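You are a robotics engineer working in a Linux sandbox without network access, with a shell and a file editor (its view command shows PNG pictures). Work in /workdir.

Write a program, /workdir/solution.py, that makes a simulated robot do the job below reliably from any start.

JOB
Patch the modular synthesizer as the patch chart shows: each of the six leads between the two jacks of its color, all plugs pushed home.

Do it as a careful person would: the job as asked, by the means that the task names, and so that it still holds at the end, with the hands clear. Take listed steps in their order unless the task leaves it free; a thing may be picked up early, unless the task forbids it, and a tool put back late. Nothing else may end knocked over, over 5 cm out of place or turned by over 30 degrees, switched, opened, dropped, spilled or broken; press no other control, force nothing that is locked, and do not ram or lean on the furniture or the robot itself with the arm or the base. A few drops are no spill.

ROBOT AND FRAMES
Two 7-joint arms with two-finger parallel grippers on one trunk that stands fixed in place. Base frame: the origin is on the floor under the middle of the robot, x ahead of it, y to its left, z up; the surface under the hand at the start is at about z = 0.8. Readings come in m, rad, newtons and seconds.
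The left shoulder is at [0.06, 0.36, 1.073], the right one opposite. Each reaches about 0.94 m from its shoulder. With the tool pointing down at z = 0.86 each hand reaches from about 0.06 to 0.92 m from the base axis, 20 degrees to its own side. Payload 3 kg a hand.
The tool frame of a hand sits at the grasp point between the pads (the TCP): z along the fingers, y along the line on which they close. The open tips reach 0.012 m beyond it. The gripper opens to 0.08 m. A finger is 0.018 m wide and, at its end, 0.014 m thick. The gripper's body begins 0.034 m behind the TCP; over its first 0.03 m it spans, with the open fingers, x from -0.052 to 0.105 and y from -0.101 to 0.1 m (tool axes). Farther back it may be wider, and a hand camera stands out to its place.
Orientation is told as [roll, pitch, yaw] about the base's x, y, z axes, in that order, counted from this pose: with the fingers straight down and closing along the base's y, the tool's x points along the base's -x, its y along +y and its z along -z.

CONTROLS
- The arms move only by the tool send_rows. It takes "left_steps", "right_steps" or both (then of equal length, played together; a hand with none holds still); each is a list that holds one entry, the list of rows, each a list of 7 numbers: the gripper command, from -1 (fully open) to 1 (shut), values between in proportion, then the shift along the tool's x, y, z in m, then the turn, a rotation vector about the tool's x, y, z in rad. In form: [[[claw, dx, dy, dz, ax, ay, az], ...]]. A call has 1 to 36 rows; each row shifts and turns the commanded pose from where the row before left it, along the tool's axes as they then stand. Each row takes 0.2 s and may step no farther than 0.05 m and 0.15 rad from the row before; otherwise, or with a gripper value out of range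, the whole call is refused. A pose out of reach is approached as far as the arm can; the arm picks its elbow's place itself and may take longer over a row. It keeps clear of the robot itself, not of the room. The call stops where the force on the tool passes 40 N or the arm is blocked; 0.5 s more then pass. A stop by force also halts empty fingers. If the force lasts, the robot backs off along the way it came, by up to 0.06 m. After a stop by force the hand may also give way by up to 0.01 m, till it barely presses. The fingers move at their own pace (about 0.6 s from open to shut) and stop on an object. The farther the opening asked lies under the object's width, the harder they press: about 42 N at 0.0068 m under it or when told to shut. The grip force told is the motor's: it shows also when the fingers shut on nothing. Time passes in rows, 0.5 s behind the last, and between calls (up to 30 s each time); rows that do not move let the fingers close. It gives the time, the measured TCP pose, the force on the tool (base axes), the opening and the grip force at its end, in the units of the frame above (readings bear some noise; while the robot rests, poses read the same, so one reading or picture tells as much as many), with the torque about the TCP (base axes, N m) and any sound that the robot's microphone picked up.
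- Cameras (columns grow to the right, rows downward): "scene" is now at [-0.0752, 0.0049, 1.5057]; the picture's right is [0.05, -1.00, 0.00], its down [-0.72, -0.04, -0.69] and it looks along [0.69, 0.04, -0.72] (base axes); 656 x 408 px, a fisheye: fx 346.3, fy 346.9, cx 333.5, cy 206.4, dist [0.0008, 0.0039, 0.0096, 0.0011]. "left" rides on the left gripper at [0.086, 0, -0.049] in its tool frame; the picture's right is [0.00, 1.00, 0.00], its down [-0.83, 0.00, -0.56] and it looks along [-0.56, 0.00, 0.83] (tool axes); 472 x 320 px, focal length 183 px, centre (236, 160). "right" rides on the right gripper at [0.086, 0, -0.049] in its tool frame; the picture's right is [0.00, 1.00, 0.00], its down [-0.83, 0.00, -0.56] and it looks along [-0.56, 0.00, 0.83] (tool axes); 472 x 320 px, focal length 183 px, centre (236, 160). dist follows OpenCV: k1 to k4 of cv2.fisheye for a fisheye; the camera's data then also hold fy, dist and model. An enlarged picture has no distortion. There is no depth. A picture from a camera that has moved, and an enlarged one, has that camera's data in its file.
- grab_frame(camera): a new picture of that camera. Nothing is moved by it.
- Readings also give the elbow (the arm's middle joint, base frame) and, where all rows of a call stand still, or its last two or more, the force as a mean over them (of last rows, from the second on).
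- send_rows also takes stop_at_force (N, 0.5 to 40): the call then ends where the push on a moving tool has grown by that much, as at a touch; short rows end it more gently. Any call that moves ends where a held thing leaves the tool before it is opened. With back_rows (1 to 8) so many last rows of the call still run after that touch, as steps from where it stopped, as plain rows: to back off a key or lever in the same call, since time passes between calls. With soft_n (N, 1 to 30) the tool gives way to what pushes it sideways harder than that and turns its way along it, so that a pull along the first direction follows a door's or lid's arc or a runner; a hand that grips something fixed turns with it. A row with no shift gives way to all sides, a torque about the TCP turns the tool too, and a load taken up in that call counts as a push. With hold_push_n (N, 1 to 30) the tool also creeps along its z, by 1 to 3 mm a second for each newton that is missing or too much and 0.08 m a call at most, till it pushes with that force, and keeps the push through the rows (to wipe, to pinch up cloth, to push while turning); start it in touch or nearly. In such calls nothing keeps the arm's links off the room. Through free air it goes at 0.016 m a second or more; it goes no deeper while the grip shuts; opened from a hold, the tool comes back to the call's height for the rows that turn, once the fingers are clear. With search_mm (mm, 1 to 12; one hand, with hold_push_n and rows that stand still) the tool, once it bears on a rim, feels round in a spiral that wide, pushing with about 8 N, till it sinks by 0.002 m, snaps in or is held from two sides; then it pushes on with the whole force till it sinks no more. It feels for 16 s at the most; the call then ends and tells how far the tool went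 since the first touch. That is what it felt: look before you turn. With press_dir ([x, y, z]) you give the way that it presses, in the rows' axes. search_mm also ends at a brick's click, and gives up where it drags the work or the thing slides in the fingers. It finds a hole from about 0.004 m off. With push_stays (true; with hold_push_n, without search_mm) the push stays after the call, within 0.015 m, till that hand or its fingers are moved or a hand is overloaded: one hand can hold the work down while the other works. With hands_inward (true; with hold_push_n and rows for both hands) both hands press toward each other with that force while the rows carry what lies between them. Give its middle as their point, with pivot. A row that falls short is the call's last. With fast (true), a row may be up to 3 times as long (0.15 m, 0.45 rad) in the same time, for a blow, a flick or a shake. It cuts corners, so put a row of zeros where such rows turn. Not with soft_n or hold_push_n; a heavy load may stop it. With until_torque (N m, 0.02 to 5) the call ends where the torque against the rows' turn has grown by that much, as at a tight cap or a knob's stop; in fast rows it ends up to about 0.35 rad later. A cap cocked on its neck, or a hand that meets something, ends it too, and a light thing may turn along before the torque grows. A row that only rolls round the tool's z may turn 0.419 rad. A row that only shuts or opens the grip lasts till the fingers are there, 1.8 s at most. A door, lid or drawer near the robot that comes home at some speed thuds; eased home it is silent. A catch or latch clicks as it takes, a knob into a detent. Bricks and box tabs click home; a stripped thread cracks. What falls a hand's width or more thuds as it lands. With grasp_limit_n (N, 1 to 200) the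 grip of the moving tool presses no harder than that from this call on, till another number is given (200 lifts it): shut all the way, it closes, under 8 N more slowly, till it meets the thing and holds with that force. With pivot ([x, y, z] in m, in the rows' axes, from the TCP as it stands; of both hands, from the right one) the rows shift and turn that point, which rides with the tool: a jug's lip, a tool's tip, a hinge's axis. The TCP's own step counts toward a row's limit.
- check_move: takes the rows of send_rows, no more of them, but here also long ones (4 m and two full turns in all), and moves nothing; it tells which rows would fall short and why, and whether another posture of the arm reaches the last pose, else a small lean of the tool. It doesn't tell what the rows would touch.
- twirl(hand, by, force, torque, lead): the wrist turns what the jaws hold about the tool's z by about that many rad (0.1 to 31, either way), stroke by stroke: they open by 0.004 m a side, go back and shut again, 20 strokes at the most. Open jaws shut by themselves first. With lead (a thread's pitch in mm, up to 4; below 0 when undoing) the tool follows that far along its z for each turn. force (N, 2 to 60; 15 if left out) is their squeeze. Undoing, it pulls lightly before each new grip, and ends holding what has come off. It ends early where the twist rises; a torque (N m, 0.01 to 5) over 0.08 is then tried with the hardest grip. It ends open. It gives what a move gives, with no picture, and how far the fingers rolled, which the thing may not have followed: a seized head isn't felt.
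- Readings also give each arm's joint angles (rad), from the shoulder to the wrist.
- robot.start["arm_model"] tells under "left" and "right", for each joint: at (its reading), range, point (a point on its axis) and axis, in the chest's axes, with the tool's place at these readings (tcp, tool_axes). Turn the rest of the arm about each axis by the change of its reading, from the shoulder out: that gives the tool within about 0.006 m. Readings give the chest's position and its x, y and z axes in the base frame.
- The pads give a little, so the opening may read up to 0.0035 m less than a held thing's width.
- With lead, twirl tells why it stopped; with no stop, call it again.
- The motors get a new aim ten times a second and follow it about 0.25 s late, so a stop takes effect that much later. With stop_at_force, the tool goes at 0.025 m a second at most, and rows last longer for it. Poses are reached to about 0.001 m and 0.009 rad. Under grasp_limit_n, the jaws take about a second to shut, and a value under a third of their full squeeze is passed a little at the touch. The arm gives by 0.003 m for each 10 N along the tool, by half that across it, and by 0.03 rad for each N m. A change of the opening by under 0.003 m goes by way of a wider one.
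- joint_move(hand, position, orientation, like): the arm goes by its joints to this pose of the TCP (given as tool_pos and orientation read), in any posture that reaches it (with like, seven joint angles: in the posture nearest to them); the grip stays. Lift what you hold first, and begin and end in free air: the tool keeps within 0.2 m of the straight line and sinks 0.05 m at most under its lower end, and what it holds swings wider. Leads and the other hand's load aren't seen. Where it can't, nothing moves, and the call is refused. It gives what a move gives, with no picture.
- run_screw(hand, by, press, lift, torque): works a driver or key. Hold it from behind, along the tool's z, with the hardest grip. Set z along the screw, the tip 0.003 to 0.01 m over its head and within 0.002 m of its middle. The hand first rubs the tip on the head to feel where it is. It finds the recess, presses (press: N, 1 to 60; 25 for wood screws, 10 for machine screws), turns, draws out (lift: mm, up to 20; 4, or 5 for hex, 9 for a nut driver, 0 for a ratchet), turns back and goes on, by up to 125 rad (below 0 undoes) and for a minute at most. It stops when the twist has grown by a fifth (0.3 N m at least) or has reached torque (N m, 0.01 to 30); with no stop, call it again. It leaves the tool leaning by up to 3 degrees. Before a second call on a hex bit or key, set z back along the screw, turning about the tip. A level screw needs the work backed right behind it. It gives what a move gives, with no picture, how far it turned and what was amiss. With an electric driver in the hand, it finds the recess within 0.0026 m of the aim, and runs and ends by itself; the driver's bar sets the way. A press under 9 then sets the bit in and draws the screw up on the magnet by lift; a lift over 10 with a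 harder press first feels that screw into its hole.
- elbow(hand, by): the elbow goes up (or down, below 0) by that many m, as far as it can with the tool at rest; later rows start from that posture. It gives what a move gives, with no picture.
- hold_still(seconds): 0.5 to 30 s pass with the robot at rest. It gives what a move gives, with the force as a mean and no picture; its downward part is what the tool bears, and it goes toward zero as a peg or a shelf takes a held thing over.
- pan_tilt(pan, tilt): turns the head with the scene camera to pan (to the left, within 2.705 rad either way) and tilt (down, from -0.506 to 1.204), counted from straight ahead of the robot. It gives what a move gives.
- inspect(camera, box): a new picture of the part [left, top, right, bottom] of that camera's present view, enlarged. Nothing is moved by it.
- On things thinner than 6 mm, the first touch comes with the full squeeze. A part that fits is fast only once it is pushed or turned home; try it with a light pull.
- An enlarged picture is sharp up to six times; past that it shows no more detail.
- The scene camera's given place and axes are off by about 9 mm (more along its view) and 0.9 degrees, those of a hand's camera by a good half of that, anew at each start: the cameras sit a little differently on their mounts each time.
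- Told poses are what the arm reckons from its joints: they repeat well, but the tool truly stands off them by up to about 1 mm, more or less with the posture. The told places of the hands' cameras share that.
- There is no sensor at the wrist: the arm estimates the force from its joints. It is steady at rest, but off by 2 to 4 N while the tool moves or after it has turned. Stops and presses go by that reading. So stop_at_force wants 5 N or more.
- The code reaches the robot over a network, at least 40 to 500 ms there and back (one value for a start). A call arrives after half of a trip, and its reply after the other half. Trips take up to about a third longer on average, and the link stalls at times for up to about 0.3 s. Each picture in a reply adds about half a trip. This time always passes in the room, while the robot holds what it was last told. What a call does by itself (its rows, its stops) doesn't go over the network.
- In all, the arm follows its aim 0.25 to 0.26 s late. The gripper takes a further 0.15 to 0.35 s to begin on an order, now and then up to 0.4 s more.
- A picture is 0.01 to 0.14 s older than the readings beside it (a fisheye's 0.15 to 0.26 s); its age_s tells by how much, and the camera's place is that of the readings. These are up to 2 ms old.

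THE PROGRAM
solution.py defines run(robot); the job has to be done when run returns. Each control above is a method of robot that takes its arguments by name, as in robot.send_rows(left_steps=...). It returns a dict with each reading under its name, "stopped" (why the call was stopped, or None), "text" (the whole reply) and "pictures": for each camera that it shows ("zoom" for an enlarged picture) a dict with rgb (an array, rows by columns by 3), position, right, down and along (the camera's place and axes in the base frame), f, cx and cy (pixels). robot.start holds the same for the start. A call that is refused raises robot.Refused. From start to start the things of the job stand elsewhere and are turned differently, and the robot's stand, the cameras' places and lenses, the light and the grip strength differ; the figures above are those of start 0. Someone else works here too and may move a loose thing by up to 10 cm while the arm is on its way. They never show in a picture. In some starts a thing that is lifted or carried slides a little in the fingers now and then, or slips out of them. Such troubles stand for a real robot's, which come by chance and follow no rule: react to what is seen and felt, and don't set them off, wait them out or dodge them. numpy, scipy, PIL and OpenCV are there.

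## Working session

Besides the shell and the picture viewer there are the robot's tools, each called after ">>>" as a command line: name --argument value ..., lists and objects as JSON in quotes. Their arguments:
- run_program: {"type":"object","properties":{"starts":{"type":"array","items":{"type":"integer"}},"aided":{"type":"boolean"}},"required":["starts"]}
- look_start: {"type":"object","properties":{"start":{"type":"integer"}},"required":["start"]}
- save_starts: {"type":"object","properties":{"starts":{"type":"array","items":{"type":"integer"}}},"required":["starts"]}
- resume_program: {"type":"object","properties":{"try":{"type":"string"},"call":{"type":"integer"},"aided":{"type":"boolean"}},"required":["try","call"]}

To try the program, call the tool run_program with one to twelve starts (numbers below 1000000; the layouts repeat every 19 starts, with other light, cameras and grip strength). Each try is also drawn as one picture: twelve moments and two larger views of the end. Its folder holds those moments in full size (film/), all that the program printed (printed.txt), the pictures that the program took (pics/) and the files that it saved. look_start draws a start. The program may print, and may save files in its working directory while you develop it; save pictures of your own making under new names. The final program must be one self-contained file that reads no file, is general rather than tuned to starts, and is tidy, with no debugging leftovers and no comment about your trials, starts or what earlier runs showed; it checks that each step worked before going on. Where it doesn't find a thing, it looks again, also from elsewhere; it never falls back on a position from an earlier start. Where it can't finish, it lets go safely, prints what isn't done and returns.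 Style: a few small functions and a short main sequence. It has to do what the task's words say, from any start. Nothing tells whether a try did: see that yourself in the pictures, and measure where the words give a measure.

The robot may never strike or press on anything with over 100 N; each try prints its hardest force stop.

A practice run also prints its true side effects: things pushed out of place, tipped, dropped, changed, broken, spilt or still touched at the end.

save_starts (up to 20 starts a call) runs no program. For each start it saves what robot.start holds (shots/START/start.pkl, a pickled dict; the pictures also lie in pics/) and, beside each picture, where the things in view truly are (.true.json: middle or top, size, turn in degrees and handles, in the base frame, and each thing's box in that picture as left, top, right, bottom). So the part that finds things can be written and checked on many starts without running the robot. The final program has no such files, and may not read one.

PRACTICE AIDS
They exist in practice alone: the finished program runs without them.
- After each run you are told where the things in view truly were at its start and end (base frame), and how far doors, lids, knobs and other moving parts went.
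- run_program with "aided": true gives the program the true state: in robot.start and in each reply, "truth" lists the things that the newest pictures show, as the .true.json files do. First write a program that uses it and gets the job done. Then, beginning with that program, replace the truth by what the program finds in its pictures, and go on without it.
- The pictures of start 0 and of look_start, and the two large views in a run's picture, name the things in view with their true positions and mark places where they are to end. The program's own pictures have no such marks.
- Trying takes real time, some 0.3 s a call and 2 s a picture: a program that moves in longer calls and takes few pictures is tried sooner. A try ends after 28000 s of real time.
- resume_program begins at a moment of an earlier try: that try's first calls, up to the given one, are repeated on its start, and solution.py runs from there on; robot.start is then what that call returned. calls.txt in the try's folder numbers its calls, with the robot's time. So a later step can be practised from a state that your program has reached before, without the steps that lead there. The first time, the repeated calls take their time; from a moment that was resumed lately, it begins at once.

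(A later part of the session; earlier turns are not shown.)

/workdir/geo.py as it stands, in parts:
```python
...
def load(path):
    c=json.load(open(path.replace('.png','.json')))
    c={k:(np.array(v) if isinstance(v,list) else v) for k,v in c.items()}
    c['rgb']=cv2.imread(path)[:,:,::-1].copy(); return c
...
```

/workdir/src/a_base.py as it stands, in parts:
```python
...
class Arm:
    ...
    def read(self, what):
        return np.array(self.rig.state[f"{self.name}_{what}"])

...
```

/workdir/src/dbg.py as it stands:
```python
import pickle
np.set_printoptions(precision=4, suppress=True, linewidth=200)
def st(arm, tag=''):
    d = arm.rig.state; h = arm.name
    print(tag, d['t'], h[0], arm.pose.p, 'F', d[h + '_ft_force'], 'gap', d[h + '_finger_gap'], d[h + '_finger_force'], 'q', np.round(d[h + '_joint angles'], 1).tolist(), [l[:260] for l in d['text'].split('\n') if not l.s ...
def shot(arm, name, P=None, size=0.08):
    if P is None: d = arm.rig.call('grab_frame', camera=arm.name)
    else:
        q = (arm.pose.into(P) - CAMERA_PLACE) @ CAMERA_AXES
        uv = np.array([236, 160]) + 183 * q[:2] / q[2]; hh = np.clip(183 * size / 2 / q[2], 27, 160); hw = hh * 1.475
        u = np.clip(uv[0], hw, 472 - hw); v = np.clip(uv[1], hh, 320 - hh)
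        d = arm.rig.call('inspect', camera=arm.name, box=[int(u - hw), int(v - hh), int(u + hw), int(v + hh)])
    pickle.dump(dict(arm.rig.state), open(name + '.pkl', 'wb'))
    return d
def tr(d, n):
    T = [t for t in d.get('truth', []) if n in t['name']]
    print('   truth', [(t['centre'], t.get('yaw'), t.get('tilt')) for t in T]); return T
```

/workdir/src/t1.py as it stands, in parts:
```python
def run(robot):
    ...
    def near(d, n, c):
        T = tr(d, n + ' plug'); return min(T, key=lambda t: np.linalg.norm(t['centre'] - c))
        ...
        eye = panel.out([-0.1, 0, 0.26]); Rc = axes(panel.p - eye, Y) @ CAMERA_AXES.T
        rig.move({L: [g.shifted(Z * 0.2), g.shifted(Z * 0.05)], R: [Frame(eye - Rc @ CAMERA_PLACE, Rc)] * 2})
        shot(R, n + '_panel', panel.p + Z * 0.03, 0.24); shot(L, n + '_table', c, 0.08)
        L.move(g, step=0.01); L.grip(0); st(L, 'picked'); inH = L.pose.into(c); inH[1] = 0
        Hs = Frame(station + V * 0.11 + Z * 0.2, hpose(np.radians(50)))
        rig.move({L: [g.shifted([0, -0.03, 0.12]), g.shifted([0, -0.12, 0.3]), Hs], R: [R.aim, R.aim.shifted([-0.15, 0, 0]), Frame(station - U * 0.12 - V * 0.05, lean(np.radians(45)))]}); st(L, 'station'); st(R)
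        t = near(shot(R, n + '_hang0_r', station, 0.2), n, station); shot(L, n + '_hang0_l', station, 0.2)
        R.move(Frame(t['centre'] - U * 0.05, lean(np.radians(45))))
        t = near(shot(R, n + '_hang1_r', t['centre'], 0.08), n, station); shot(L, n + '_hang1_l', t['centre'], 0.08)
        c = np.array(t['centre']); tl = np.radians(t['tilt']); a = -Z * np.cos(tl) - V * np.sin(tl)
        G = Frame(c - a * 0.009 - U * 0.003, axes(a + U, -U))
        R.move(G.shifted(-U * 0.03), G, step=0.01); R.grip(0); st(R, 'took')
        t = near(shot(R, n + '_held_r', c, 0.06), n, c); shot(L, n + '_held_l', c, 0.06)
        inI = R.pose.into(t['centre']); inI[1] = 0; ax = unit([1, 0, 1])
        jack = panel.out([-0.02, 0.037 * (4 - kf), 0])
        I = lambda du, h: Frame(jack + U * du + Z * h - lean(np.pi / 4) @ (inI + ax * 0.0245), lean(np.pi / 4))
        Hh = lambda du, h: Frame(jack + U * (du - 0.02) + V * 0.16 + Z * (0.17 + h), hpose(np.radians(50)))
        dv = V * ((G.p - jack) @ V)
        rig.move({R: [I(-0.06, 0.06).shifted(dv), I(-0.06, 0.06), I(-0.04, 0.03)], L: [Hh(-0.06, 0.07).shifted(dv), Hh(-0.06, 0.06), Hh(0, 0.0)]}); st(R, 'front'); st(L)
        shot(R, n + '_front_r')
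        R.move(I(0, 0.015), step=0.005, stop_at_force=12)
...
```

```bash
cd /workdir && cat vis.py && cat ba.py && cat mont.py v.py && ls runs runs/011_start0 runs/011_start0/pics && cat runs/011_start0/printed.txt | tail -60
```

```text
import numpy as np, cv2, pickle, glob
from scipy.spatial.transform import Rotation as Rot
from scipy.optimize import least_squares
from lib0 import rpy2R
np.set_printoptions(precision=4,suppress=True,linewidth=170)
class View:
    def __init__(s, pic, mount=np.zeros(6)):
        s.pic=pic
        s.rgb=np.asarray(pic['rgb']); s.f=pic['f']; s.c=np.array([pic['cx'],pic['cy']])-0.5
        R=Rot.from_matrix(np.stack([pic['right'],pic['down'],pic['along']],1)).as_matrix()
        s.R=R@Rot.from_rotvec(mount[3:]).as_matrix(); s.p=np.asarray(pic['position'])+R@mount[:3]
    def project(s,P):
        q=(np.asarray(P)-s.p)@s.R
        return s.c+s.f*q[...,:2]/np.maximum(q[...,2:],1e-3)
    def ray(s,uv):
        q=(np.asarray(uv,float)-s.c)/s.f
        d=np.concatenate([q,np.ones_like(q[...,:1])],-1)@s.R.T
        return d/np.linalg.norm(d,axis=-1,keepdims=True)
    def onz(s,uv,z):
        d=s.ray(uv); return s.p+d*(z-s.p[2])/d[...,2:]
    def sample(s,P,img=None):
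        uv=s.project(P).astype(np.float32)
        return cv2.remap(s.rgb if img is None else img,uv[...,0],uv[...,1],cv2.INTER_LINEAR)
def ld(path):
    d=pickle.load(open(path,'rb')); v=View(list(d['pictures'].values())[0]); v.d=d; return v
def rz(a): return Rot.from_euler('z',a).as_matrix()
def grid(c,yaw,hu,hv,step):
    u=np.arange(-round(hu/step),round(hu/step)+1)[::-1]*step; v=np.arange(-round(hv/step),round(hv/step)+1)[::-1]*step
    U,V=np.meshgrid(u,v,indexing='ij')
    return np.stack([U,V,0*U],-1)@rz(yaw).T+c
JACKS = np.array([[u, 0.037 * (3 - k), 0.0] for u in (0.02, -0.02) for k in range(7)])
KNOBS = np.array([[0.069, 0.042 * (2.5 - k), 0.0] for k in range(6)])
def panel_print(P):
    u, v = P[..., 0], P[..., 1]
    img = np.where((u > -0.001) & (u < 0.032) & (abs(v) < 0.128), 0.2, 0.8)
    jack = np.linalg.norm(P[..., None, :2] - JACKS[:, :2], axis=-1).min(-1)
    knob = np.linalg.norm(P[..., None, :2] - KNOBS[:, :2], axis=-1).min(-1)
    img[jack < 0.006] = 0.9
    img[(jack < 0.0021) | (knob < 0.009)] = 0.15
    return img.astype(np.float32)
def contrast(img, fine, coarse):
    g = np.log(img + 0.05)
    return cv2.GaussianBlur(g, (0, 0), fine) - cv2.GaussianBlur(g, (0, 0), coarse)
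def gray(view): return view.rgb.astype(np.float32).mean(2) / 255
def find_panel(view, centre, reach, yaws, step=0.002):
    tp = grid(np.zeros(3), 0, 0.09, 0.13, step / 4)
    t = cv2.GaussianBlur(panel_print(tp), (0, 0), 2)[::4, ::4]
    t = contrast(t, 0.7, 0.012 / step)[:round(0.132 / step)]
    best = (-1, None, None)
    for yaw in yaws:
        P = grid(centre, yaw, 0.09 + reach[0], 0.13 + reach[1], step)
        m = cv2.matchTemplate(contrast(view.sample(P, gray(view)), 0.7, 0.012 / step), t, cv2.TM_CCOEFF_NORMED)
        i, j = np.unravel_index(m.argmax(), m.shape)
        if m[i, j] > best[0]: best = (m[i, j], P[i + round(0.09 / step), j + round(0.13 / step)], yaw)
    return best
def peak(m):
    i, j = np.unravel_index(m[1:-1, 1:-1].argmax(), (m.shape[0] - 2, m.shape[1] - 2)); i += 1; j += 1
    sub = lambda a, b, c: np.clip((a - c) / (2 * min(a - 2 * b + c, -1e-9)), -1, 1)
    return m[i, j], np.array([i + sub(*m[i - 1:i + 2, j]), j + sub(*m[i, j - 1:j + 2])])
def find_jacks(view, centre, yaw, reach=0.006, step=0.0003):
    out = {}
    g = gray(view)
    for k, jack in enumerate(JACKS):
        t = cv2.GaussianBlur(panel_print(grid(jack, 0, 0.0075, 0.0075, step)), (0, 0), 1.5)
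        c = centre + rz(yaw) @ jack
        m = cv2.matchTemplate(view.sample(grid(c, yaw, 0.0075 + reach, 0.0075 + reach, step), g), t, cv2.TM_CCOEFF_NORMED)
        s, ij = peak(m)
        off = ((np.array(m.shape) - 1) / 2 - ij) * step
        if s > 0.6: out[k] = (view.project(c + rz(yaw) @ [*off, 0]), s)
    return out
from vis import *
import sys
res={}
for r in sorted(glob.glob('runs/008*')):
    c,yaw=pickle.load(open(r+'/synth.pk','rb'))
    obs=[]
    for h,n in [('right',7),('left',4)]:
        for i in range(n):
            v=ld(f'{r}/{h[0]}_{i}.pkl')
            s,c1,y1=find_panel(v,c,(0.03,0.03),yaw+np.radians([-2,-1,0,1,2]))
            J=find_jacks(v,c1,y1); J={k:x for k,x in J.items() if x[1]>0.8}
            R=rpy2R(v.d[h+'_orientation'])
            if 'start2' in r: print(h,i,round(float(s),2),len(J),R.T@(v.p-v.d[h+'_tool_pos'])*1000,(R.T@v.R[:,2])*1000,v.d[h+'_joint angles'])
            if J: obs.append((h,v.pic,list(J),np.array([x[0] for x in J.values()])))
    def f(x,det=False,free=False):
        out=[]
        for h,pic,k,uv in obs:
            v=View(pic,x[:6] if h=='right' else x[6:12])
            sc=np.array([1+x[16],1+x[17],1]) if free else 1
            if free: v.f*=1+x[18+(h=='left')]
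            P=(JACKS[k]*sc)@rz(x[15]).T+x[12:15]
            e=(v.project(P)-uv)*((P-v.p)@v.R[:,2:])/v.f*1000
            out.append(e)
        if det: return out
        return np.concatenate([o.ravel() for o in out])
    for free in [False,True]:
        s=least_squares(f,np.r_[np.zeros(12),c,yaw,0,0,0,0],kwargs=dict(free=free),loss='soft_l1',f_scale=0.5,x_scale=0.001)
        print(r,(s.x*1000).round(1)); 
        if not free: print('   mean',np.array([np.linalg.norm(o.mean(0)) for o in f(s.x,True,free)]).round(2),'std',np.array([np.linalg.norm(o.std(0)) for o in f(s.x,True,free)]).round(2)); res[r]=s.x
pickle.dump(res,open('my/ba.pk','wb'))
import sys, cv2, numpy as np
def mont(files, out, cols=3, scale=1.0, rot=False):
    ims=[cv2.imread(f) if isinstance(f,str) else f for f in files]
    ims=[cv2.resize(i,None,fx=scale,fy=scale,interpolation=cv2.INTER_CUBIC if scale>1 else cv2.INTER_AREA) for i in ims]
    if rot: ims=[i[::-1,::-1].copy() for i in ims]
    h=max(i.shape[0] for i in ims); w=max(i.shape[1] for i in ims)
    rows=(len(ims)+cols-1)//cols
    M=np.zeros((rows*h,cols*w,3),np.uint8)
    for k,i in enumerate(ims):
        i=i.copy()
        if isinstance(files[k],str): cv2.putText(i,files[k][-34:],(3,12),0,0.4,(0,255,255),1)
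        M[k//cols*h:k//cols*h+i.shape[0],k%cols*w:k%cols*w+i.shape[1]]=i
    cv2.imwrite(out,M)
if __name__=='__main__':
    mont(sys.argv[4:],sys.argv[1],int(sys.argv[2]),float(sys.argv[3]))
import sys,glob
from mont import mont
# usage: v.py run cols scale [first last]
r=glob.glob('/workdir/runs/'+sys.argv[1]+'*')[0]
fs=sorted(f for f in glob.glob(r+'/pics/*.png') if '/000_' not in f)
if len(sys.argv)>4:
    if ',' in sys.argv[4] or len(sys.argv)==5: fs=[fs[int(i)] for i in sys.argv[4].split(',') if i]
    else: fs=fs[int(sys.argv[4]):int(sys.argv[5])]
mont(fs,'/workdir/my/a.png',int(sys.argv[2]),float(sys.argv[3]),True)
runs:
002_start1
003_start0
004_start0
005_start0
006_start0
007_start0
007_start13
007_start15
007_start17
007_start2
007_start6
008_start0
008_start13
008_start2
008_start35
008_start6
009_start0
010_start0
011_start0

runs/011_start0:
blue_hang0_r.pkl
blue_panel.pkl
blue_table.pkl
calls.txt
film
film.png
orangeA_hover_l.pkl
orangeA_hover_r.pkl
orangeB_hover_l.pkl
orangeB_hover_r.pkl
orange_above_l.pkl
orange_above_r.pkl
orange_after_l.pkl
orange_front_r.pkl
orange_handed_l.pkl
orange_handed_r.pkl
orange_hang0_l.pkl
orange_hang0_r.pkl
orange_hang1_l.pkl
orange_hang1_r.pkl
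orange_held_l.pkl
orange_held_r.pkl
orange_in_l.pkl
orange_in_r.pkl
orange_offer_r.pkl
orange_panel.pkl
orange_seated.pkl
orange_table.pkl
pics
printed.txt
solution.py

runs/011_start0/pics:
000_left.json
000_left.png
000_right.json
000_right.png
000_scene.json
000_scene.png
002_zoom.json
002_zoom.png
003_zoom.json
003_zoom.png
009_zoom.json
009_zoom.png
010_zoom.json
010_zoom.png
012_zoom.json
012_zoom.png
013_zoom.json
013_zoom.png
017_zoom.json
017_zoom.png
018_zoom.json
018_zoom.png
021_right.json
021_right.png
024_zoom.json
024_zoom.png
025_zoom.json
025_zoom.png
035_zoom.json
035_zoom.png
039_zoom.json
039_zoom.png
045_zoom.json
045_zoom.png
046_zoom.json
046_zoom.png
051_right.json
051_right.png
052_zoom.json
052_zoom.png
055_zoom.json
055_zoom.png
056_zoom.json
056_zoom.png
063_zoom.json
063_zoom.png
064_right.json
064_right.png
067_zoom.json
067_zoom.png
071_zoom.json
071_zoom.png
072_zoom.json
072_zoom.png
077_zoom.json
077_zoom.png
===== orange
picked 7.9 l [0.6167 0.2839 0.8131] F [-0.2, 1.0, 0.7] gap 0.0105 42.6 q [0.1, 0.5, 0.0, 2.2, -0.1, 0.5, -1.4] []
station 13.8 l [0.659  0.1031 1.1304] F [0.5, 2.4, -1.8] gap 0.0105 42.1 q [0.1, 0.2, 0.2, 1.8, 0.7, 1.1, -1.6] []
 13.8 r [ 0.5419 -0.0599  0.9304] F [-0.8, 0.4, -0.2] gap 0.06 0.0 q [-1.3, -0.6, 2.0, 2.5, 0.1, -0.2, 0.8] []
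   truth [([0.66, 0.093, 1.132], -178.0, 51), ([0.652, 0.015, 0.933], -178.0, 3)]
   truth [([0.66, 0.093, 1.132], -178.0, 51), ([0.662, 0.012, 0.93], -175.0, 2)]
took 19.5 r [0.6589 0.0124 0.9388] F [-0.6, -0.4, -1.4] gap 0.0108 42.0 q [-1.7, -0.8, 2.2, 2.0, 0.0, 0.0, 0.8] []
   truth [([0.66, 0.093, 1.132], -178.0, 51), ([0.667, 0.012, 0.929], -174.0, 3)]
front 26.1 r [ 0.5799 -0.3202  0.9042] F [-0.7, -0.7, -0.6] gap 0.0108 41.4 q [-1.5, -1.1, 1.8, 2.5, 2.3, 0.7, -1.4] []
 26.1 l [ 0.6039 -0.159   1.0119] F [0.0, 2.5, -0.3] gap 0.0105 41.6 q [0.4, 0.5, 0.4, 1.7, 0.6, 0.6, -1.3] []
hover 29.8 r [ 0.6201 -0.3196  0.8832] F [1.0, 0.5, 0.6] gap 0.0108 42.4 q [-1.6, -1.2, 1.8, 2.4, 2.3, 0.7, -1.4] []
   truth [([0.605, -0.17, 1.012], -178.0, 51), ([0.628, -0.32, 0.874], -175.0, 3)]
[0.0012 0.     0.0127] [ 0.0009 -0.0005  0.0121]
push 0.0141 34.5 r [ 0.6205 -0.3189  0.8599] F [2.1, 3.6, 21.5] gap 0.0108 41.7 q [-1.6, -1.2, 1.9, 2.3, 2.4, 0.7, -1.4] ['heard: snap']
out 40.0 r [ 0.5131 -0.3519  0.9176] F [-0.8, -0.4, -0.4] gap 0.0168 0.0 q [-1.3, -1.1, 1.6, 2.7, 2.3, 0.7, -1.4] []
offer 44.3 l [ 0.5433 -0.2101  0.9361] F [0.7, 1.8, -1.3] gap 0.0105 42.2 q [0.1, 0.8, 0.8, 1.7, 1.3, 0.5, -1.9] []
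 44.3 r [ 0.5173 -0.2353  0.9883] F [0.2, -2.0, 1.0] gap 0.0237 0.0 q [-1.5, -0.7, 1.5, 2.3, 1.0, 1.4, -0.4] []
   truth [([0.547, -0.218, 0.942], -178.0, 31), ([0.629, -0.319, 0.851], -174.0, 1)]
[ 0.5458 -0.2207  0.9403]
handed 48.8 r [ 0.5507 -0.2248  0.9531] F [-1.3, 4.1, 2.1] gap 0.0108 41.7 q [-1.6, -0.7, 1.7, 2.2, 1.1, 1.4, -0.4] []
above 57.6 r [ 0.6662 -0.2818  0.9891] F [-0.9, -0.7, -0.2] gap 0.0108 42.3 q [-1.7, -0.9, 1.7, 2.0, 1.1, 1.0, -0.6] []
 59.2 l [ 0.6629 -0.0896  0.9514] F [0.3, 2.2, -1.7] gap 0.0294 0.0 q [0.1, 0.7, 0.6, 1.6, 0.5, 0.6, -1.4] []
hover 64.5 r [ 0.6674 -0.2821  0.8853] F [-1.5, 0.4, -1.1] gap 0.0108 42.3 q [-1.9, -1.0, 1.9, 2.0, 1.3, 0.9, -0.6] []
   truth [([0.668, -0.282, 0.872], -178.0, 1), ([0.63, -0.319, 0.851], -175.0, 0)]
[0.003  0.     0.0142] [0.0022 0.0001 0.0131]
push 0.0139 69.2 r [ 0.668  -0.2812  0.8643] F [-1.7, 2.2, 21.1] gap 0.0108 41.8 q [-1.9, -1.0, 1.9, 2.0, 1.3, 0.9, -0.7] ['heard: snap']
up 78.5 r [ 0.6666 -0.2819  1.0017] F [-0.2, 1.5, 0.5] gap 0.0168 0.1 q [-1.7, -0.9, 1.7, 2.0, 1.1, 1.0, -0.5] []
===== blue
picked 88.1 l [0.8037 0.3105 0.8136] F [-0.2, 0.8, -0.2] gap 0.0105 42.0 q [-0.1, 1.0, 0.2, 1.3, -0.2, 0.9, -1.4] []
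station 93.1 l [0.659  0.1039 1.1311] F [0.5, 1.2, -2.2] gap 0.0105 42.1 q [-0.2, 0.2, 0.5, 1.8, 0.7, 1.0, -1.6] []
 93.1 r [ 0.5422 -0.0599  0.9272] F [-0.6, 0.6, -1.1] gap 0.06 0.0 q [-1.0, -1.3, 1.8, 2.3, 1.8, 0.5, -0.4] []
   truth []
Traceback (most recent call last):
  File "solution.py", line 159, in run
    t = near(shot(R, n + '_hang0_r', station, 0.2), n, station); shot(L, n + '_hang0_l', station, 0.2)
  File "solution.py", line 131, in near
    T = tr(d, n + ' plug'); return min(T, key=lambda t: np.linalg.norm(t['centre'] - c))
                                   ~~~^^^^^^^^^^^^^^^^^^^^^^^^^^^^^^^^^^^^^^^^^^^^^^^^^^
ValueError: min() iterable argument is empty
```

```bash
cd /workdir && python3 v.py 011 4 1.0 0 12 && cp my/a.png my/a1.png && python3 v.py 011 4 1.0 12 26 && cp my/a.png my/a2.png
```

```text
(no output)
```

View /workdir/my/a1.png

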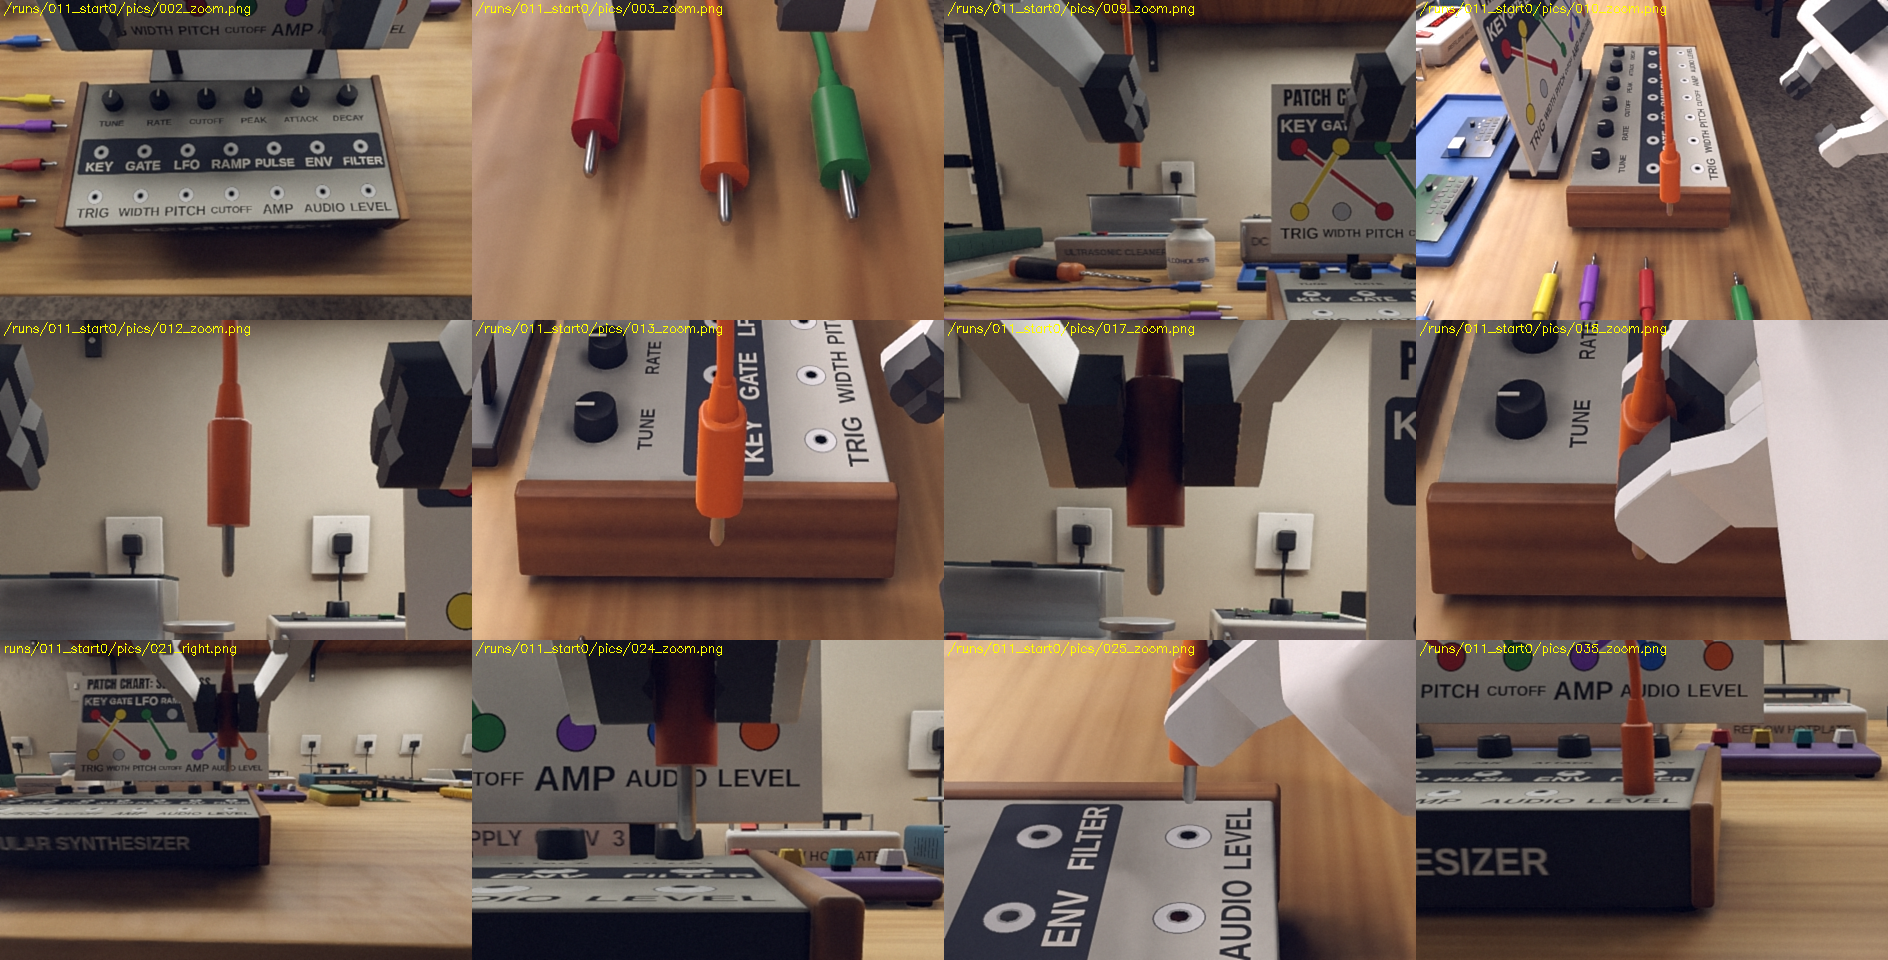

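View /workdir/my/a2.png

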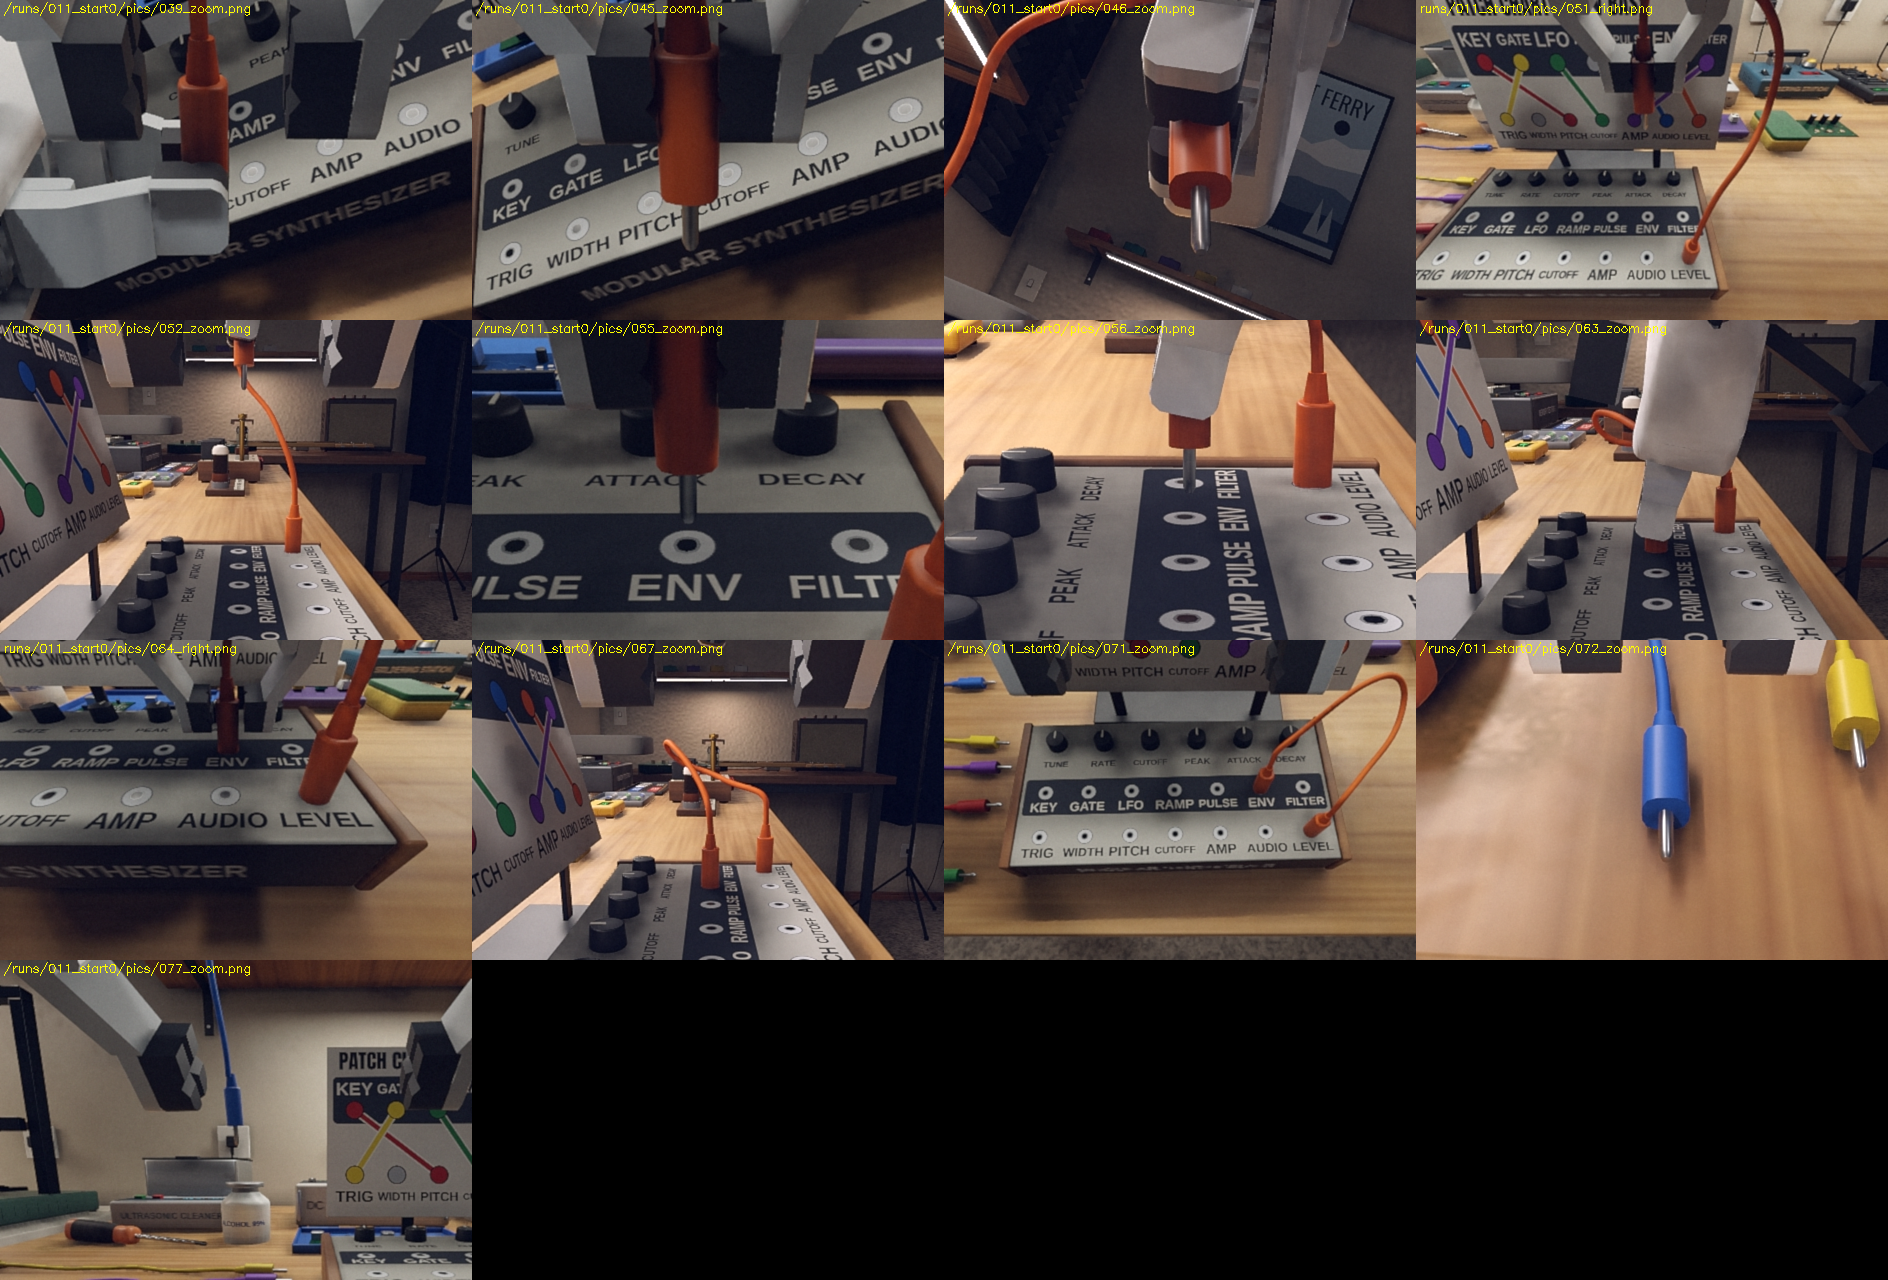

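```bash
cd /workdir && python3 - <<'E'
s=open('src/t1.py').read()
s=s.replace("""        t = near(shot(R, n + '_hang0_r', station, 0.2), n, station); shot(L, n + '_hang0_l', station, 0.2)
""","""        shot(R, n + '_hang0_r', station, 0.2); shot(L, n + '_hang0_l', station, 0.2)
        for i in range(3): t = near(shot(L, n + '_hang0_z%d' % i, station, 0.05), n, station); print(rig.state['t'])
""")
s=s.replace("""t = near(shot(R, n + '_hang1_r', t['centre'], 0.08), n, station); shot(L, n + '_hang1_l', t['centre'], 0.08)""","""shot(R, n + '_hang1_r', t['centre'], 0.08); t = near(shot(L, n + '_hang1_l', t['centre'], 0.08), n, station)""")
s=s.replace("""t = near(shot(R, n + '_held_r', c, 0.06), n, c); shot(L, n + '_held_l', c, 0.06)""","""shot(R, n + '_held_r', c, 0.06); t = near(shot(L, n + '_held_l', c, 0.06), n, c)""")
open('src/t1.py','w').write(s)
E
cat src/a_base.py src/dbg.py src/t1.py > solution.py; cat runs/011_start0/calls.txt | head -30
```

```text
1 4.4 s send_rows
2 4.5 s inspect
3 4.7 s inspect
4 6.6 s send_rows
5 7.9 s send_rows
6 13.8 s send_rows
7 14.0 s inspect
8 14.2 s inspect
9 15.7 s send_rows
10 15.8 s inspect
11 16.0 s inspect
12 17.9 s send_rows
13 19.5 s send_rows
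14 19.7 s inspect
15 19.9 s inspect
16 26.1 s send_rows
17 26.2 s grab_frame
18 28.7 s send_rows
19 29.8 s send_rows
20 29.9 s inspect
21 30.1 s inspect
22 31.0 s send_rows
23 32.8 s send_rows
24 34.5 s send_rows
25 35.3 s send_rows
26 36.9 s send_rows
27 38.6 s send_rows
28 40.0 s send_rows
29 40.1 s inspect
30 42.9 s send_rows
```

>>> run_program --starts '[0]' --aided true

```text
start 0: the program crashed; ended at 96 s after 69 calls; force stops 0; side effects: msyn blue a is still touched; picture: runs/012_start0/film.png
truly, at the start (base frame, m): green patch lead middle [0.599, 0.134, 0.803]; green plug middle [0.587, 0.273, 0.806], turned -177.0 degrees; green plug middle [0.6, -0.006, 0.806], turned -177.0 degrees; orange patch lead middle [0.628, 0.136, 0.803]; orange plug middle [0.617, 0.275, 0.806], turned -177.0 degrees; orange plug middle [0.63, -0.003, 0.806], turned -177.0 degrees; red patch lead middle [0.664, 0.124, 0.803]; red plug middle [0.65, 0.263, 0.806], turned -176.0 degrees; red plug middle [0.667, -0.016, 0.806], turned -176.0 degrees; purple patch lead middle [0.712, 0.122, 0.803]; purple plug middle [0.705, 0.261, 0.806], turned -179.0 degrees; purple plug middle [0.709, -0.018, 0.806], turned -179.0 degrees; yellow patch lead middle [0.752, 0.129, 0.803]; yellow plug middle [0.754, 0.268, 0.806], turned 177.0 degrees; yellow plug middle [0.74, -0.01, 0.806], turned 177.0 degrees; blue patch lead middle [0.817, 0.161, 0.803]
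truly, at the end (base frame, m): green patch lead middle [0.599, 0.134, 0.803]; green plug middle [0.587, 0.273, 0.806], turned -177.0 degrees; green plug middle [0.6, -0.006, 0.806], turned -177.0 degrees; orange patch lead middle [0.674, -0.325, 0.906]; orange plug middle [0.669, -0.281, 0.851], turned -178.0 degrees; orange plug middle [0.63, -0.319, 0.851], turned -174.0 degrees; red patch lead middle [0.664, 0.124, 0.803]; red plug middle [0.65, 0.263, 0.806], turned -176.0 degrees; red plug middle [0.667, -0.016, 0.806], turned -176.0 degrees; purple patch lead middle [0.712, 0.122, 0.803]; purple plug middle [0.705, 0.261, 0.806], turned -179.0 degrees; purple plug middle [0.709, -0.018, 0.806], turned -179.0 degrees; yellow patch lead middle [0.752, 0.129, 0.803]; yellow plug middle [0.754, 0.268, 0.806], turned 177.0 degrees; yellow plug middle [0.74, -0.01, 0.806], turned 177.0 degrees; blue patch lead middle [0.665, 0.038, 1.067]
165 -0.2337  0.9885] F [-0.4, -1.6, -0.6] gap 0.0237 0.0 q [-1.5, -0.7, 1.5, 2.3, 1.0, 1.4, -0.4] []
   truth [([0.547, -0.218, 0.942], -178.0, 31), ([0.629, -0.319, 0.851], -174.0, 1)]
[ 0.5458 -0.2207  0.9403]
handed 49.3 r [ 0.5497 -0.2241  0.9537] F [-1.9, 3.1, 3.2] gap 0.0108 42.1 q [-1.6, -0.7, 1.7, 2.2, 1.1, 1.4, -0.4] []
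above 57.3 r [ 0.6651 -0.2809  0.9873] F [-1.0, 0.3, 0.9] gap 0.0108 41.9 q [-1.7, -0.9, 1.7, 2.0, 1.1, 1.0, -0.6] []
 59.0 l [ 0.6631 -0.0904  0.9512] F [0.0, 1.8, -1.6] gap 0.0297 0.1 q [0.1, 0.7, 0.6, 1.6, 0.5, 0.6, -1.4] []
hover 64.2 r [ 0.6654 -0.2805  0.8843] F [-2.0, 1.0, -0.8] gap 0.0108 42.3 q [-1.8, -1.0, 1.9, 2.0, 1.3, 0.9, -0.6] []
   truth [([0.667, -0.281, 0.871], -178.0, 1), ([0.63, -0.319, 0.851], -174.0, 0)]
[0.002 0.    0.014] [ 0.0011 -0.0006  0.0133]
search 70.2 r [ 0.6663 -0.2811  0.8642] F [0.3, -0.8, 0.7] gap 0.0108 42.5 q [-1.9, -1.0, 1.9, 2.0, 1.3, 0.9, -0.7] ['the right tool went since the first touch: [0.001, 0.0, -0.0123]', 'heard: snap', 'stopped in row 3 (right hand): it sank and bears again, or is held from two sides; the commanded pose is now the measured one']
push 0.0141 71.4 r [ 0.6664 -0.281   0.8641] F [-3.6, 1.2, 18.7] gap 0.0108 42.5 q [-1.9, -1.0, 1.9, 2.0, 1.3, 0.9, -0.7] []
up 80.3 r [ 0.6676 -0.2815  1.0023] F [0.0, 0.1, -0.9] gap 0.0168 0.2 q [-1.7, -0.9, 1.6, 2.0, 1.1, 1.1, -0.5] []
===== blue
picked 89.8 l [0.804  0.31   0.8131] F [-0.3, -0.3, -0.9] gap 0.0105 41.7 q [-0.1, 1.0, 0.2, 1.3, -0.2, 0.9, -1.4] []
station 94.9 l [0.6588 0.1052 1.1307] F [-0.6, 1.5, -2.5] gap 0.0105 42.5 q [-0.2, 0.2, 0.5, 1.8, 0.7, 1.0, -1.6] []
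 94.9 r [ 0.5429 -0.0594  0.9283] F [0.5, 0.3, -2.4] gap 0.06 0.0 q [-1.0, -1.3, 1.8, 2.3, 1.8, 0.5, -0.4] []
   truth []
Traceback (most recent call last):
  File "solution.py", line 160, in run
    for i in range(3): t = near(shot(L, n + '_hang0_z%d' % i, station, 0.05), n, station); print(rig.state['t'])
                           ~~~~^^^^^^^^^^^^^^^^^^^^^^^^^^^^^^^^^^^^^^^^^^^^^^^^^^^^^^^^^^
  File "solution.py", line 131, in near
    T = tr(d, n + ' plug'); return min(T, key=lambda t: np.linalg.norm(t['centre'] - c))
                                   ~~~^^^^^^^^^^^^^^^^^^^^^^^^^^^^^^^^^^^^^^^^^^^^^^^^^^
ValueError: min() iterable argument is empty
```

```bash
cd /workdir && grep -A1 -m12 truth runs/012_start0/printed.txt | head -24; python3 - <<'E'
import pickle,glob
for f in ['blue_hang0_z0','blue_hang0_r','blue_table','orange_hang0_z0','orangeA_hover_l']:
    d=pickle.load(open('runs/012_start0/'+f+'.pkl','rb'))
    print(f,[t['name'] for t in d['truth']])
print(d['truth'][0])
print(d['pictures']['zoom'].keys())
E
```

```text
   truth [([0.66, 0.093, 1.132], -178.0, 51), ([0.659, 0.013, 0.931], -176.0, 2)]
13.9
   truth [([0.66, 0.093, 1.132], -178.0, 51), ([0.66, 0.013, 0.931], -175.0, 2)]
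13.9
   truth [([0.66, 0.093, 1.132], -178.0, 51), ([0.661, 0.012, 0.931], -175.0, 2)]
13.9
   truth [([0.66, 0.093, 1.132], -178.0, 51), ([0.664, 0.012, 0.93], -174.0, 2)]
took 20.3 r [0.6608 0.0125 0.939 ] F [-0.9, 0.7, -1.0] gap 0.0108 42.0 q [-1.7, -0.7, 2.2, 2.0, -0.0, 0.0, 0.8] []
   truth [([0.66, 0.093, 1.132], -178.0, 51), ([0.67, 0.012, 0.93], -173.0, 3)]
front 26.8 r [ 0.5789 -0.3196  0.9033] F [-0.3, -0.5, -1.1] gap 0.0108 41.4 q [-1.5, -1.1, 1.8, 2.5, 2.3, 0.7, -1.4] []
--
   truth [([0.605, -0.169, 1.012], -178.0, 51), ([0.628, -0.318, 0.873], -173.0, 3)]
[-0.0001  0.      0.0129] [ 0.     -0.0002  0.0129]
--
   truth [([0.547, -0.218, 0.942], -178.0, 31), ([0.629, -0.319, 0.851], -174.0, 1)]
[ 0.5458 -0.2207  0.9403]
--
   truth [([0.667, -0.281, 0.871], -178.0, 1), ([0.63, -0.319, 0.851], -174.0, 0)]
[0.002 0.    0.014] [ 0.0011 -0.0006  0.0133]
--
   truth []
Traceback (most recent call last):
blue_hang0_z0 ['green patch lead', 'green plug', 'green plug', 'orange patch lead', 'orange plug', 'orange plug', 'red patch lead', 'red plug', 'red plug', 'purple patch lead', 'purple plug', 'purple plug', 'yellow patch lead', 'yellow plug', 'yellow plug', 'blue patch lead']
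blue_hang0_r ['green patch lead', 'green plug', 'green plug', 'orange patch lead', 'orange plug', 'orange plug', 'red patch lead', 'red plug', 'red plug', 'purple patch lead', 'purple plug', 'purple plug', 'yellow patch lead', 'yellow plug', 'yellow plug', 'blue patch lead']
blue_table ['green patch lead', 'green plug', 'green plug', 'orange patch lead', 'orange plug', 'orange plug', 'red patch lead', 'red plug', 'red plug', 'purple patch lead', 'purple plug', 'purple plug', 'yellow patch lead', 'yellow plug', 'yellow plug', 'blue patch lead']
orange_hang0_z0 ['green patch lead', 'green plug', 'green plug', 'orange patch lead', 'orange plug', 'orange plug', 'red patch lead', 'red plug', 'red plug', 'purple patch lead', 'purple plug', 'purple plug', 'yellow patch lead', 'yellow plug', 'yellow plug', 'blue patch lead']
orangeA_hover_l ['green patch lead', 'green plug', 'green plug', 'orange patch lead', 'orange plug', 'orange plug', 'red patch lead', 'red plug', 'red plug', 'purple patch lead', 'purple plug', 'purple plug', 'yellow patch lead', 'yellow plug', 'yellow plug', 'blue patch lead']
{'name': 'green patch lead', 'centre': [0.599, 0.134, 0.803], 'corners': [[0.599, 0.017, 0.806], [0.599, 0.017, 0.806], [0.588, 0.25, 0.806], [0.588, 0.25, 0.806]], 'top_z': 0.806}
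dict_keys(['position', 'right', 'down', 'along', 'f', 'cx', 'cy', 'age_s', 'rgb'])
```

```bash
cd /workdir && sed -n '/^def run/,$p' runs/008_start0/solution.py; sed -n '/^def look/,/^def [a-z]*(/p' lib0.py; sed -n '/^def run/,$p' runs/007_start0/solution.py; python3 ba.py | grep -v "^right\|^left"; cat runs/008_start6/printed.txt | cut -c1-200 | head -40
```

```text
def run(robot):
    b = Bot(robot)
    b.move('right', *look([0.55, -0.25, 1.15], [0.64, -0.25, 0.84], [-1, 0, 0]))
    d = b.snap('r_over', 'right')
    s, c, yaw = find_panel(View(d['pictures']['right']), np.array([0.65,-0.25,0.84]),(0.2,0.3),np.radians(np.arange(-20,21,2)))
    pickle.dump((c, yaw), open('synth.pk', 'wb'))
    for i, (e, x) in enumerate([([-0.06, 0, 0.24], [-1, 0, 0]), ([-0.07, 0.1, 0.24], [-1, 0.7, 0]), ([-0.07, 0.05, 0.29], [0, 1, 0]), ([-0.07, -0.1, 0.24], [-1, -0.7, 0]), ([-0.07, -0.05, 0.29], [0, -1, 0]), ([-0.17, 0, 0.18], [-1, 0, 0])]):
        b.move('right', *look(c + e, c, x))
        b.upd(robot.hold_still(seconds=0.5))
        b.snap('r_%d' % i, 'right', [118, 80, 354, 240] if i not in (2, 4) else [96, 65, 376, 255])
    b.move('right', c + [-0.02, 0, 0.08], rpy2R([0, 0, 0])); b.upd(robot.hold_still(seconds=0.5))
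    b.snap('r_6', 'right')
    b.move('right', *look(c + [-0.17, 0, 0.2], c + [0.15, 0, 0.08], [-1, 0, 0]))
    d = b.snap('r_chart', 'right', [96, 65, 376, 255])
    b.move('right', [0.3, -0.45, 1.1], rpy2R([0, 0.5, 0])); b.upd(robot.hold_still(seconds=0.5))
    b.snap('r_fing', 'right', [96, 130, 376, 320])
    b.snap('r_finga', 'right', [100, 215, 179, 268]); b.snap('r_fingb', 'right', [293, 215, 372, 268])
    for i, (e, x) in enumerate([([-0.15, 0.2, 0.25], [-1, 1, 0]), ([-0.07, 0.27, 0.25], [0, 1, 0]), ([-0.25, 0.1, 0.25], [-1, 0.3, 0]), ([-0.15, 0.22, 0.25], [-1, -0.5, 0])]):
        b.move('left', *look(c + e, c, x)); b.upd(robot.hold_still(seconds=0.5))
        b.snap('l_%d' % i, 'left', [158, 107, 314, 213])
    b.move('left', *look(c + [-0.05, 0.33, 0.28], c + [0.04, 0.33, -0.04], [-1, 0, 0])); b.upd(robot.hold_still(seconds=0.5))
    b.snap('l_over', 'left'); b.snap('l_over2', 'left', [96, 65, 376, 255])
    b.snap('l_fing', 'left', [96, 130, 376, 320])
    b.snap('l_finga', 'left', [100, 215, 179, 268]); b.snap('l_fingb', 'left', [293, 215, 372, 268])
def look(eye, at, xdir):
    eye = np.array(eye, float); al = np.array(at) - eye
    Rc = toolR(al, xdir)
    R = Rc @ np.stack([-CD, [0, 1, 0], CA], 1).T
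    R = Rot.from_matrix(R).as_matrix()
    return eye - R @ CAM, R
def run(robot):
    b = Bot(robot)
    b.move('right', *look([0.6, -0.25, 1.12], [0.66, -0.25, 0.84], [-1, 0, 0])); short(b, 'right')
    d = b.snap('r_over', 'right')
    b.move('left', *look([0.6, 0.1, 1.12], [0.7, 0.08, 0.8], [-1, 0, 0])); short(b, 'left')
    b.snap('l_over', 'left')
    b.snap('l_over2', 'left', [79, 53, 393, 267])
    b.snap('l_fing', 'left', [96, 130, 376, 320])
    b.snap('r_fing', 'right', [96, 130, 376, 320])
    b.move('left', [0.5, 0.3, 1.1])
    d = b.snap('r_over2', 'right', [118, 80, 354, 240])
    S = [t for t in d['truth'] if 'synth' in t['name']]
    if not S:
        d = b.snap('r_x', 'right', [196, 130, 276, 190]); S = [t for t in d['truth'] if 'synth' in t['name']]
    print([t for t in d['truth'] if 'synth' in t['name'] or 'chart' in t['name']])
    c = np.array(S[0]['centre']) + [-0.02, 0, 0.015]
    for i, (e, x) in enumerate([([-0.04, 0, 0.24], [-1, 0, 0]), ([-0.05, 0.1, 0.24], [-1, 0.7, 0]), ([-0.05, -0.1, 0.24], [-1, -0.7, 0]), ([-0.17, 0, 0.16], [-1, 0, 0]),
                              ([-0.05, 0.03, 0.26], [0, 1, 0]), ([-0.05, -0.03, 0.26], [0, -1, 0])]):
        b.move('right', *look(c + e, c, x)); short(b, 'right')
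        b.snap('r_%d' % i, 'right', [118, 80, 354, 240] if i < 4 else [96, 65, 376, 255])
    b.move('right', *look(c + [-0.17, 0, 0.2], c + [0.15, 0, 0.08], [-1, 0, 0])); short(b, 'right')
    d = b.snap('r_chart', 'right', [106, 72, 366, 248])
    print([t for t in d['truth'] if 'chart' in t['name']])
    b.move('right', [0.45, -0.55, 1.1], rpy2R([0, 0, 0]))
    for i, (e, x) in enumerate([([-0.15, 0.2, 0.25], [-1, 1, 0]), ([-0.03, 0.27, 0.25], [0, 1, 0]), ([-0.25, 0.1, 0.25], [-1, 0.3, 0])]):
        b.move('left', *look(c + e, c, x)); short(b, 'left')
        b.snap('l_%d' % i, 'left', [158, 107, 314, 213])
runs/008_start0 [  -5.5   -3.9   -1.4   -9.     7.     5.7    3.6   -1.6   -2.3   -1.2    1.8   -2.3  645.6 -207.7  841.4   20.5    0.     0.     0.     0. ]
   mean [0.4  0.68 0.29 0.28 0.34 0.58 0.11 0.46 0.84 0.86 0.68] std [0.09 0.1  0.08 0.14 0.1  0.14 0.16 0.14 0.16 0.18 0.24]
runs/008_start0 [  -5.5   -4.2   -1.2   -9.7    7.     2.9    4.2   -2.5  -27.4   -3.5   -0.2   -5.5  645.7 -207.7  841.1   23.5    5.8   10.7  -10.3   62.8]
runs/008_start13 [  -4.9    0.3    5.7   -3.5    7.8   -4.5   -5.9   -1.    -8.6   -2.8    2.     3.9  578.1 -336.8  840.6  118.8    0.     0.     0.     0. ]
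   mean [0.12 0.09 0.64 0.05 0.63 0.27 0.05 0.14 0.94 0.53 0.67] std [0.1  0.09 0.13 0.13 0.12 0.18 0.18 0.07 0.16 0.07 0.17]
runs/008_start13 [  -4.9    0.4    6.2   -3.1    7.7   -4.7   -5.7   -0.9   -7.5   -2.7    1.5    3.5  578.1 -336.8  840.6  119.    -3.8   -0.2   -2.2   -2.4]
runs/008_start2 [   5.6   -1.7   -1.1   -2.4   -2.8    4.3   -0.8    5.9   -4.8    6.4   -1.2  -10.4  581.3 -167.   840.3  -95.2    0.     0.     0.     0. ]
   mean [0.17 0.32 0.38 0.25 0.39 0.09 0.14 0.32 1.05 0.03 1.28] std [0.07 0.08 0.09 0.08 0.07 0.09 0.13 0.24 0.46 0.19 0.31]
runs/008_start2 [   5.7   -2.1   -1.3   -3.2   -2.5    2.    -1.3    5.2  -23.3    4.    -0.2  -12.   581.2 -167.   840.4  -92.9   12.    15.5  -14.5   35.9]
runs/008_start35 [  -2.1   -1.    -4.8    5.4   -3.7   -8.6    4.     1.5   -4.2   -9.8    0.3    9.6  681.4 -339.7  839.9 -109.6    0.     0.     0.     0. ]
   mean [ 0.28  0.12  0.38  0.26  0.21  0.29  0.17  0.55 25.16  0.28  0.18] std [0.06 0.13 0.09 0.09 0.07 0.14 0.16 0.25 3.32 0.21 0.13]
runs/008_start35 [  -1.9    0.4   -3.3    9.3   -3.7   -8.6    4.4    1.3   14.1   -9.7   -1.4   10.   681.8 -339.6  839.5 -109.4  -60.9  -60.3   59.7   13.1]
runs/008_start6 [  -0.7    0.4    3.2   -6.2   13.4    0.3    2.5    4.2   -0.5   -4.7   -0.9   -9.8  691.8 -392.2  840.1   41.6    0.     0.     0.     0. ]
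   mean [ 0.06  0.16  0.2   0.43  0.27  0.11  0.1   0.52 25.31  0.39  0.21] std [0.09 0.1  0.1  0.11 0.1  0.09 0.14 0.18 3.25 0.09 0.14]
runs/008_start6 [  -0.9    1.5    4.7   -2.    13.7   -4.8    2.9    4.    15.1   -3.8   -2.8  -15.3  692.  -392.5  839.3   46.9  -64.5  -59.4   59.9   23.9]
```

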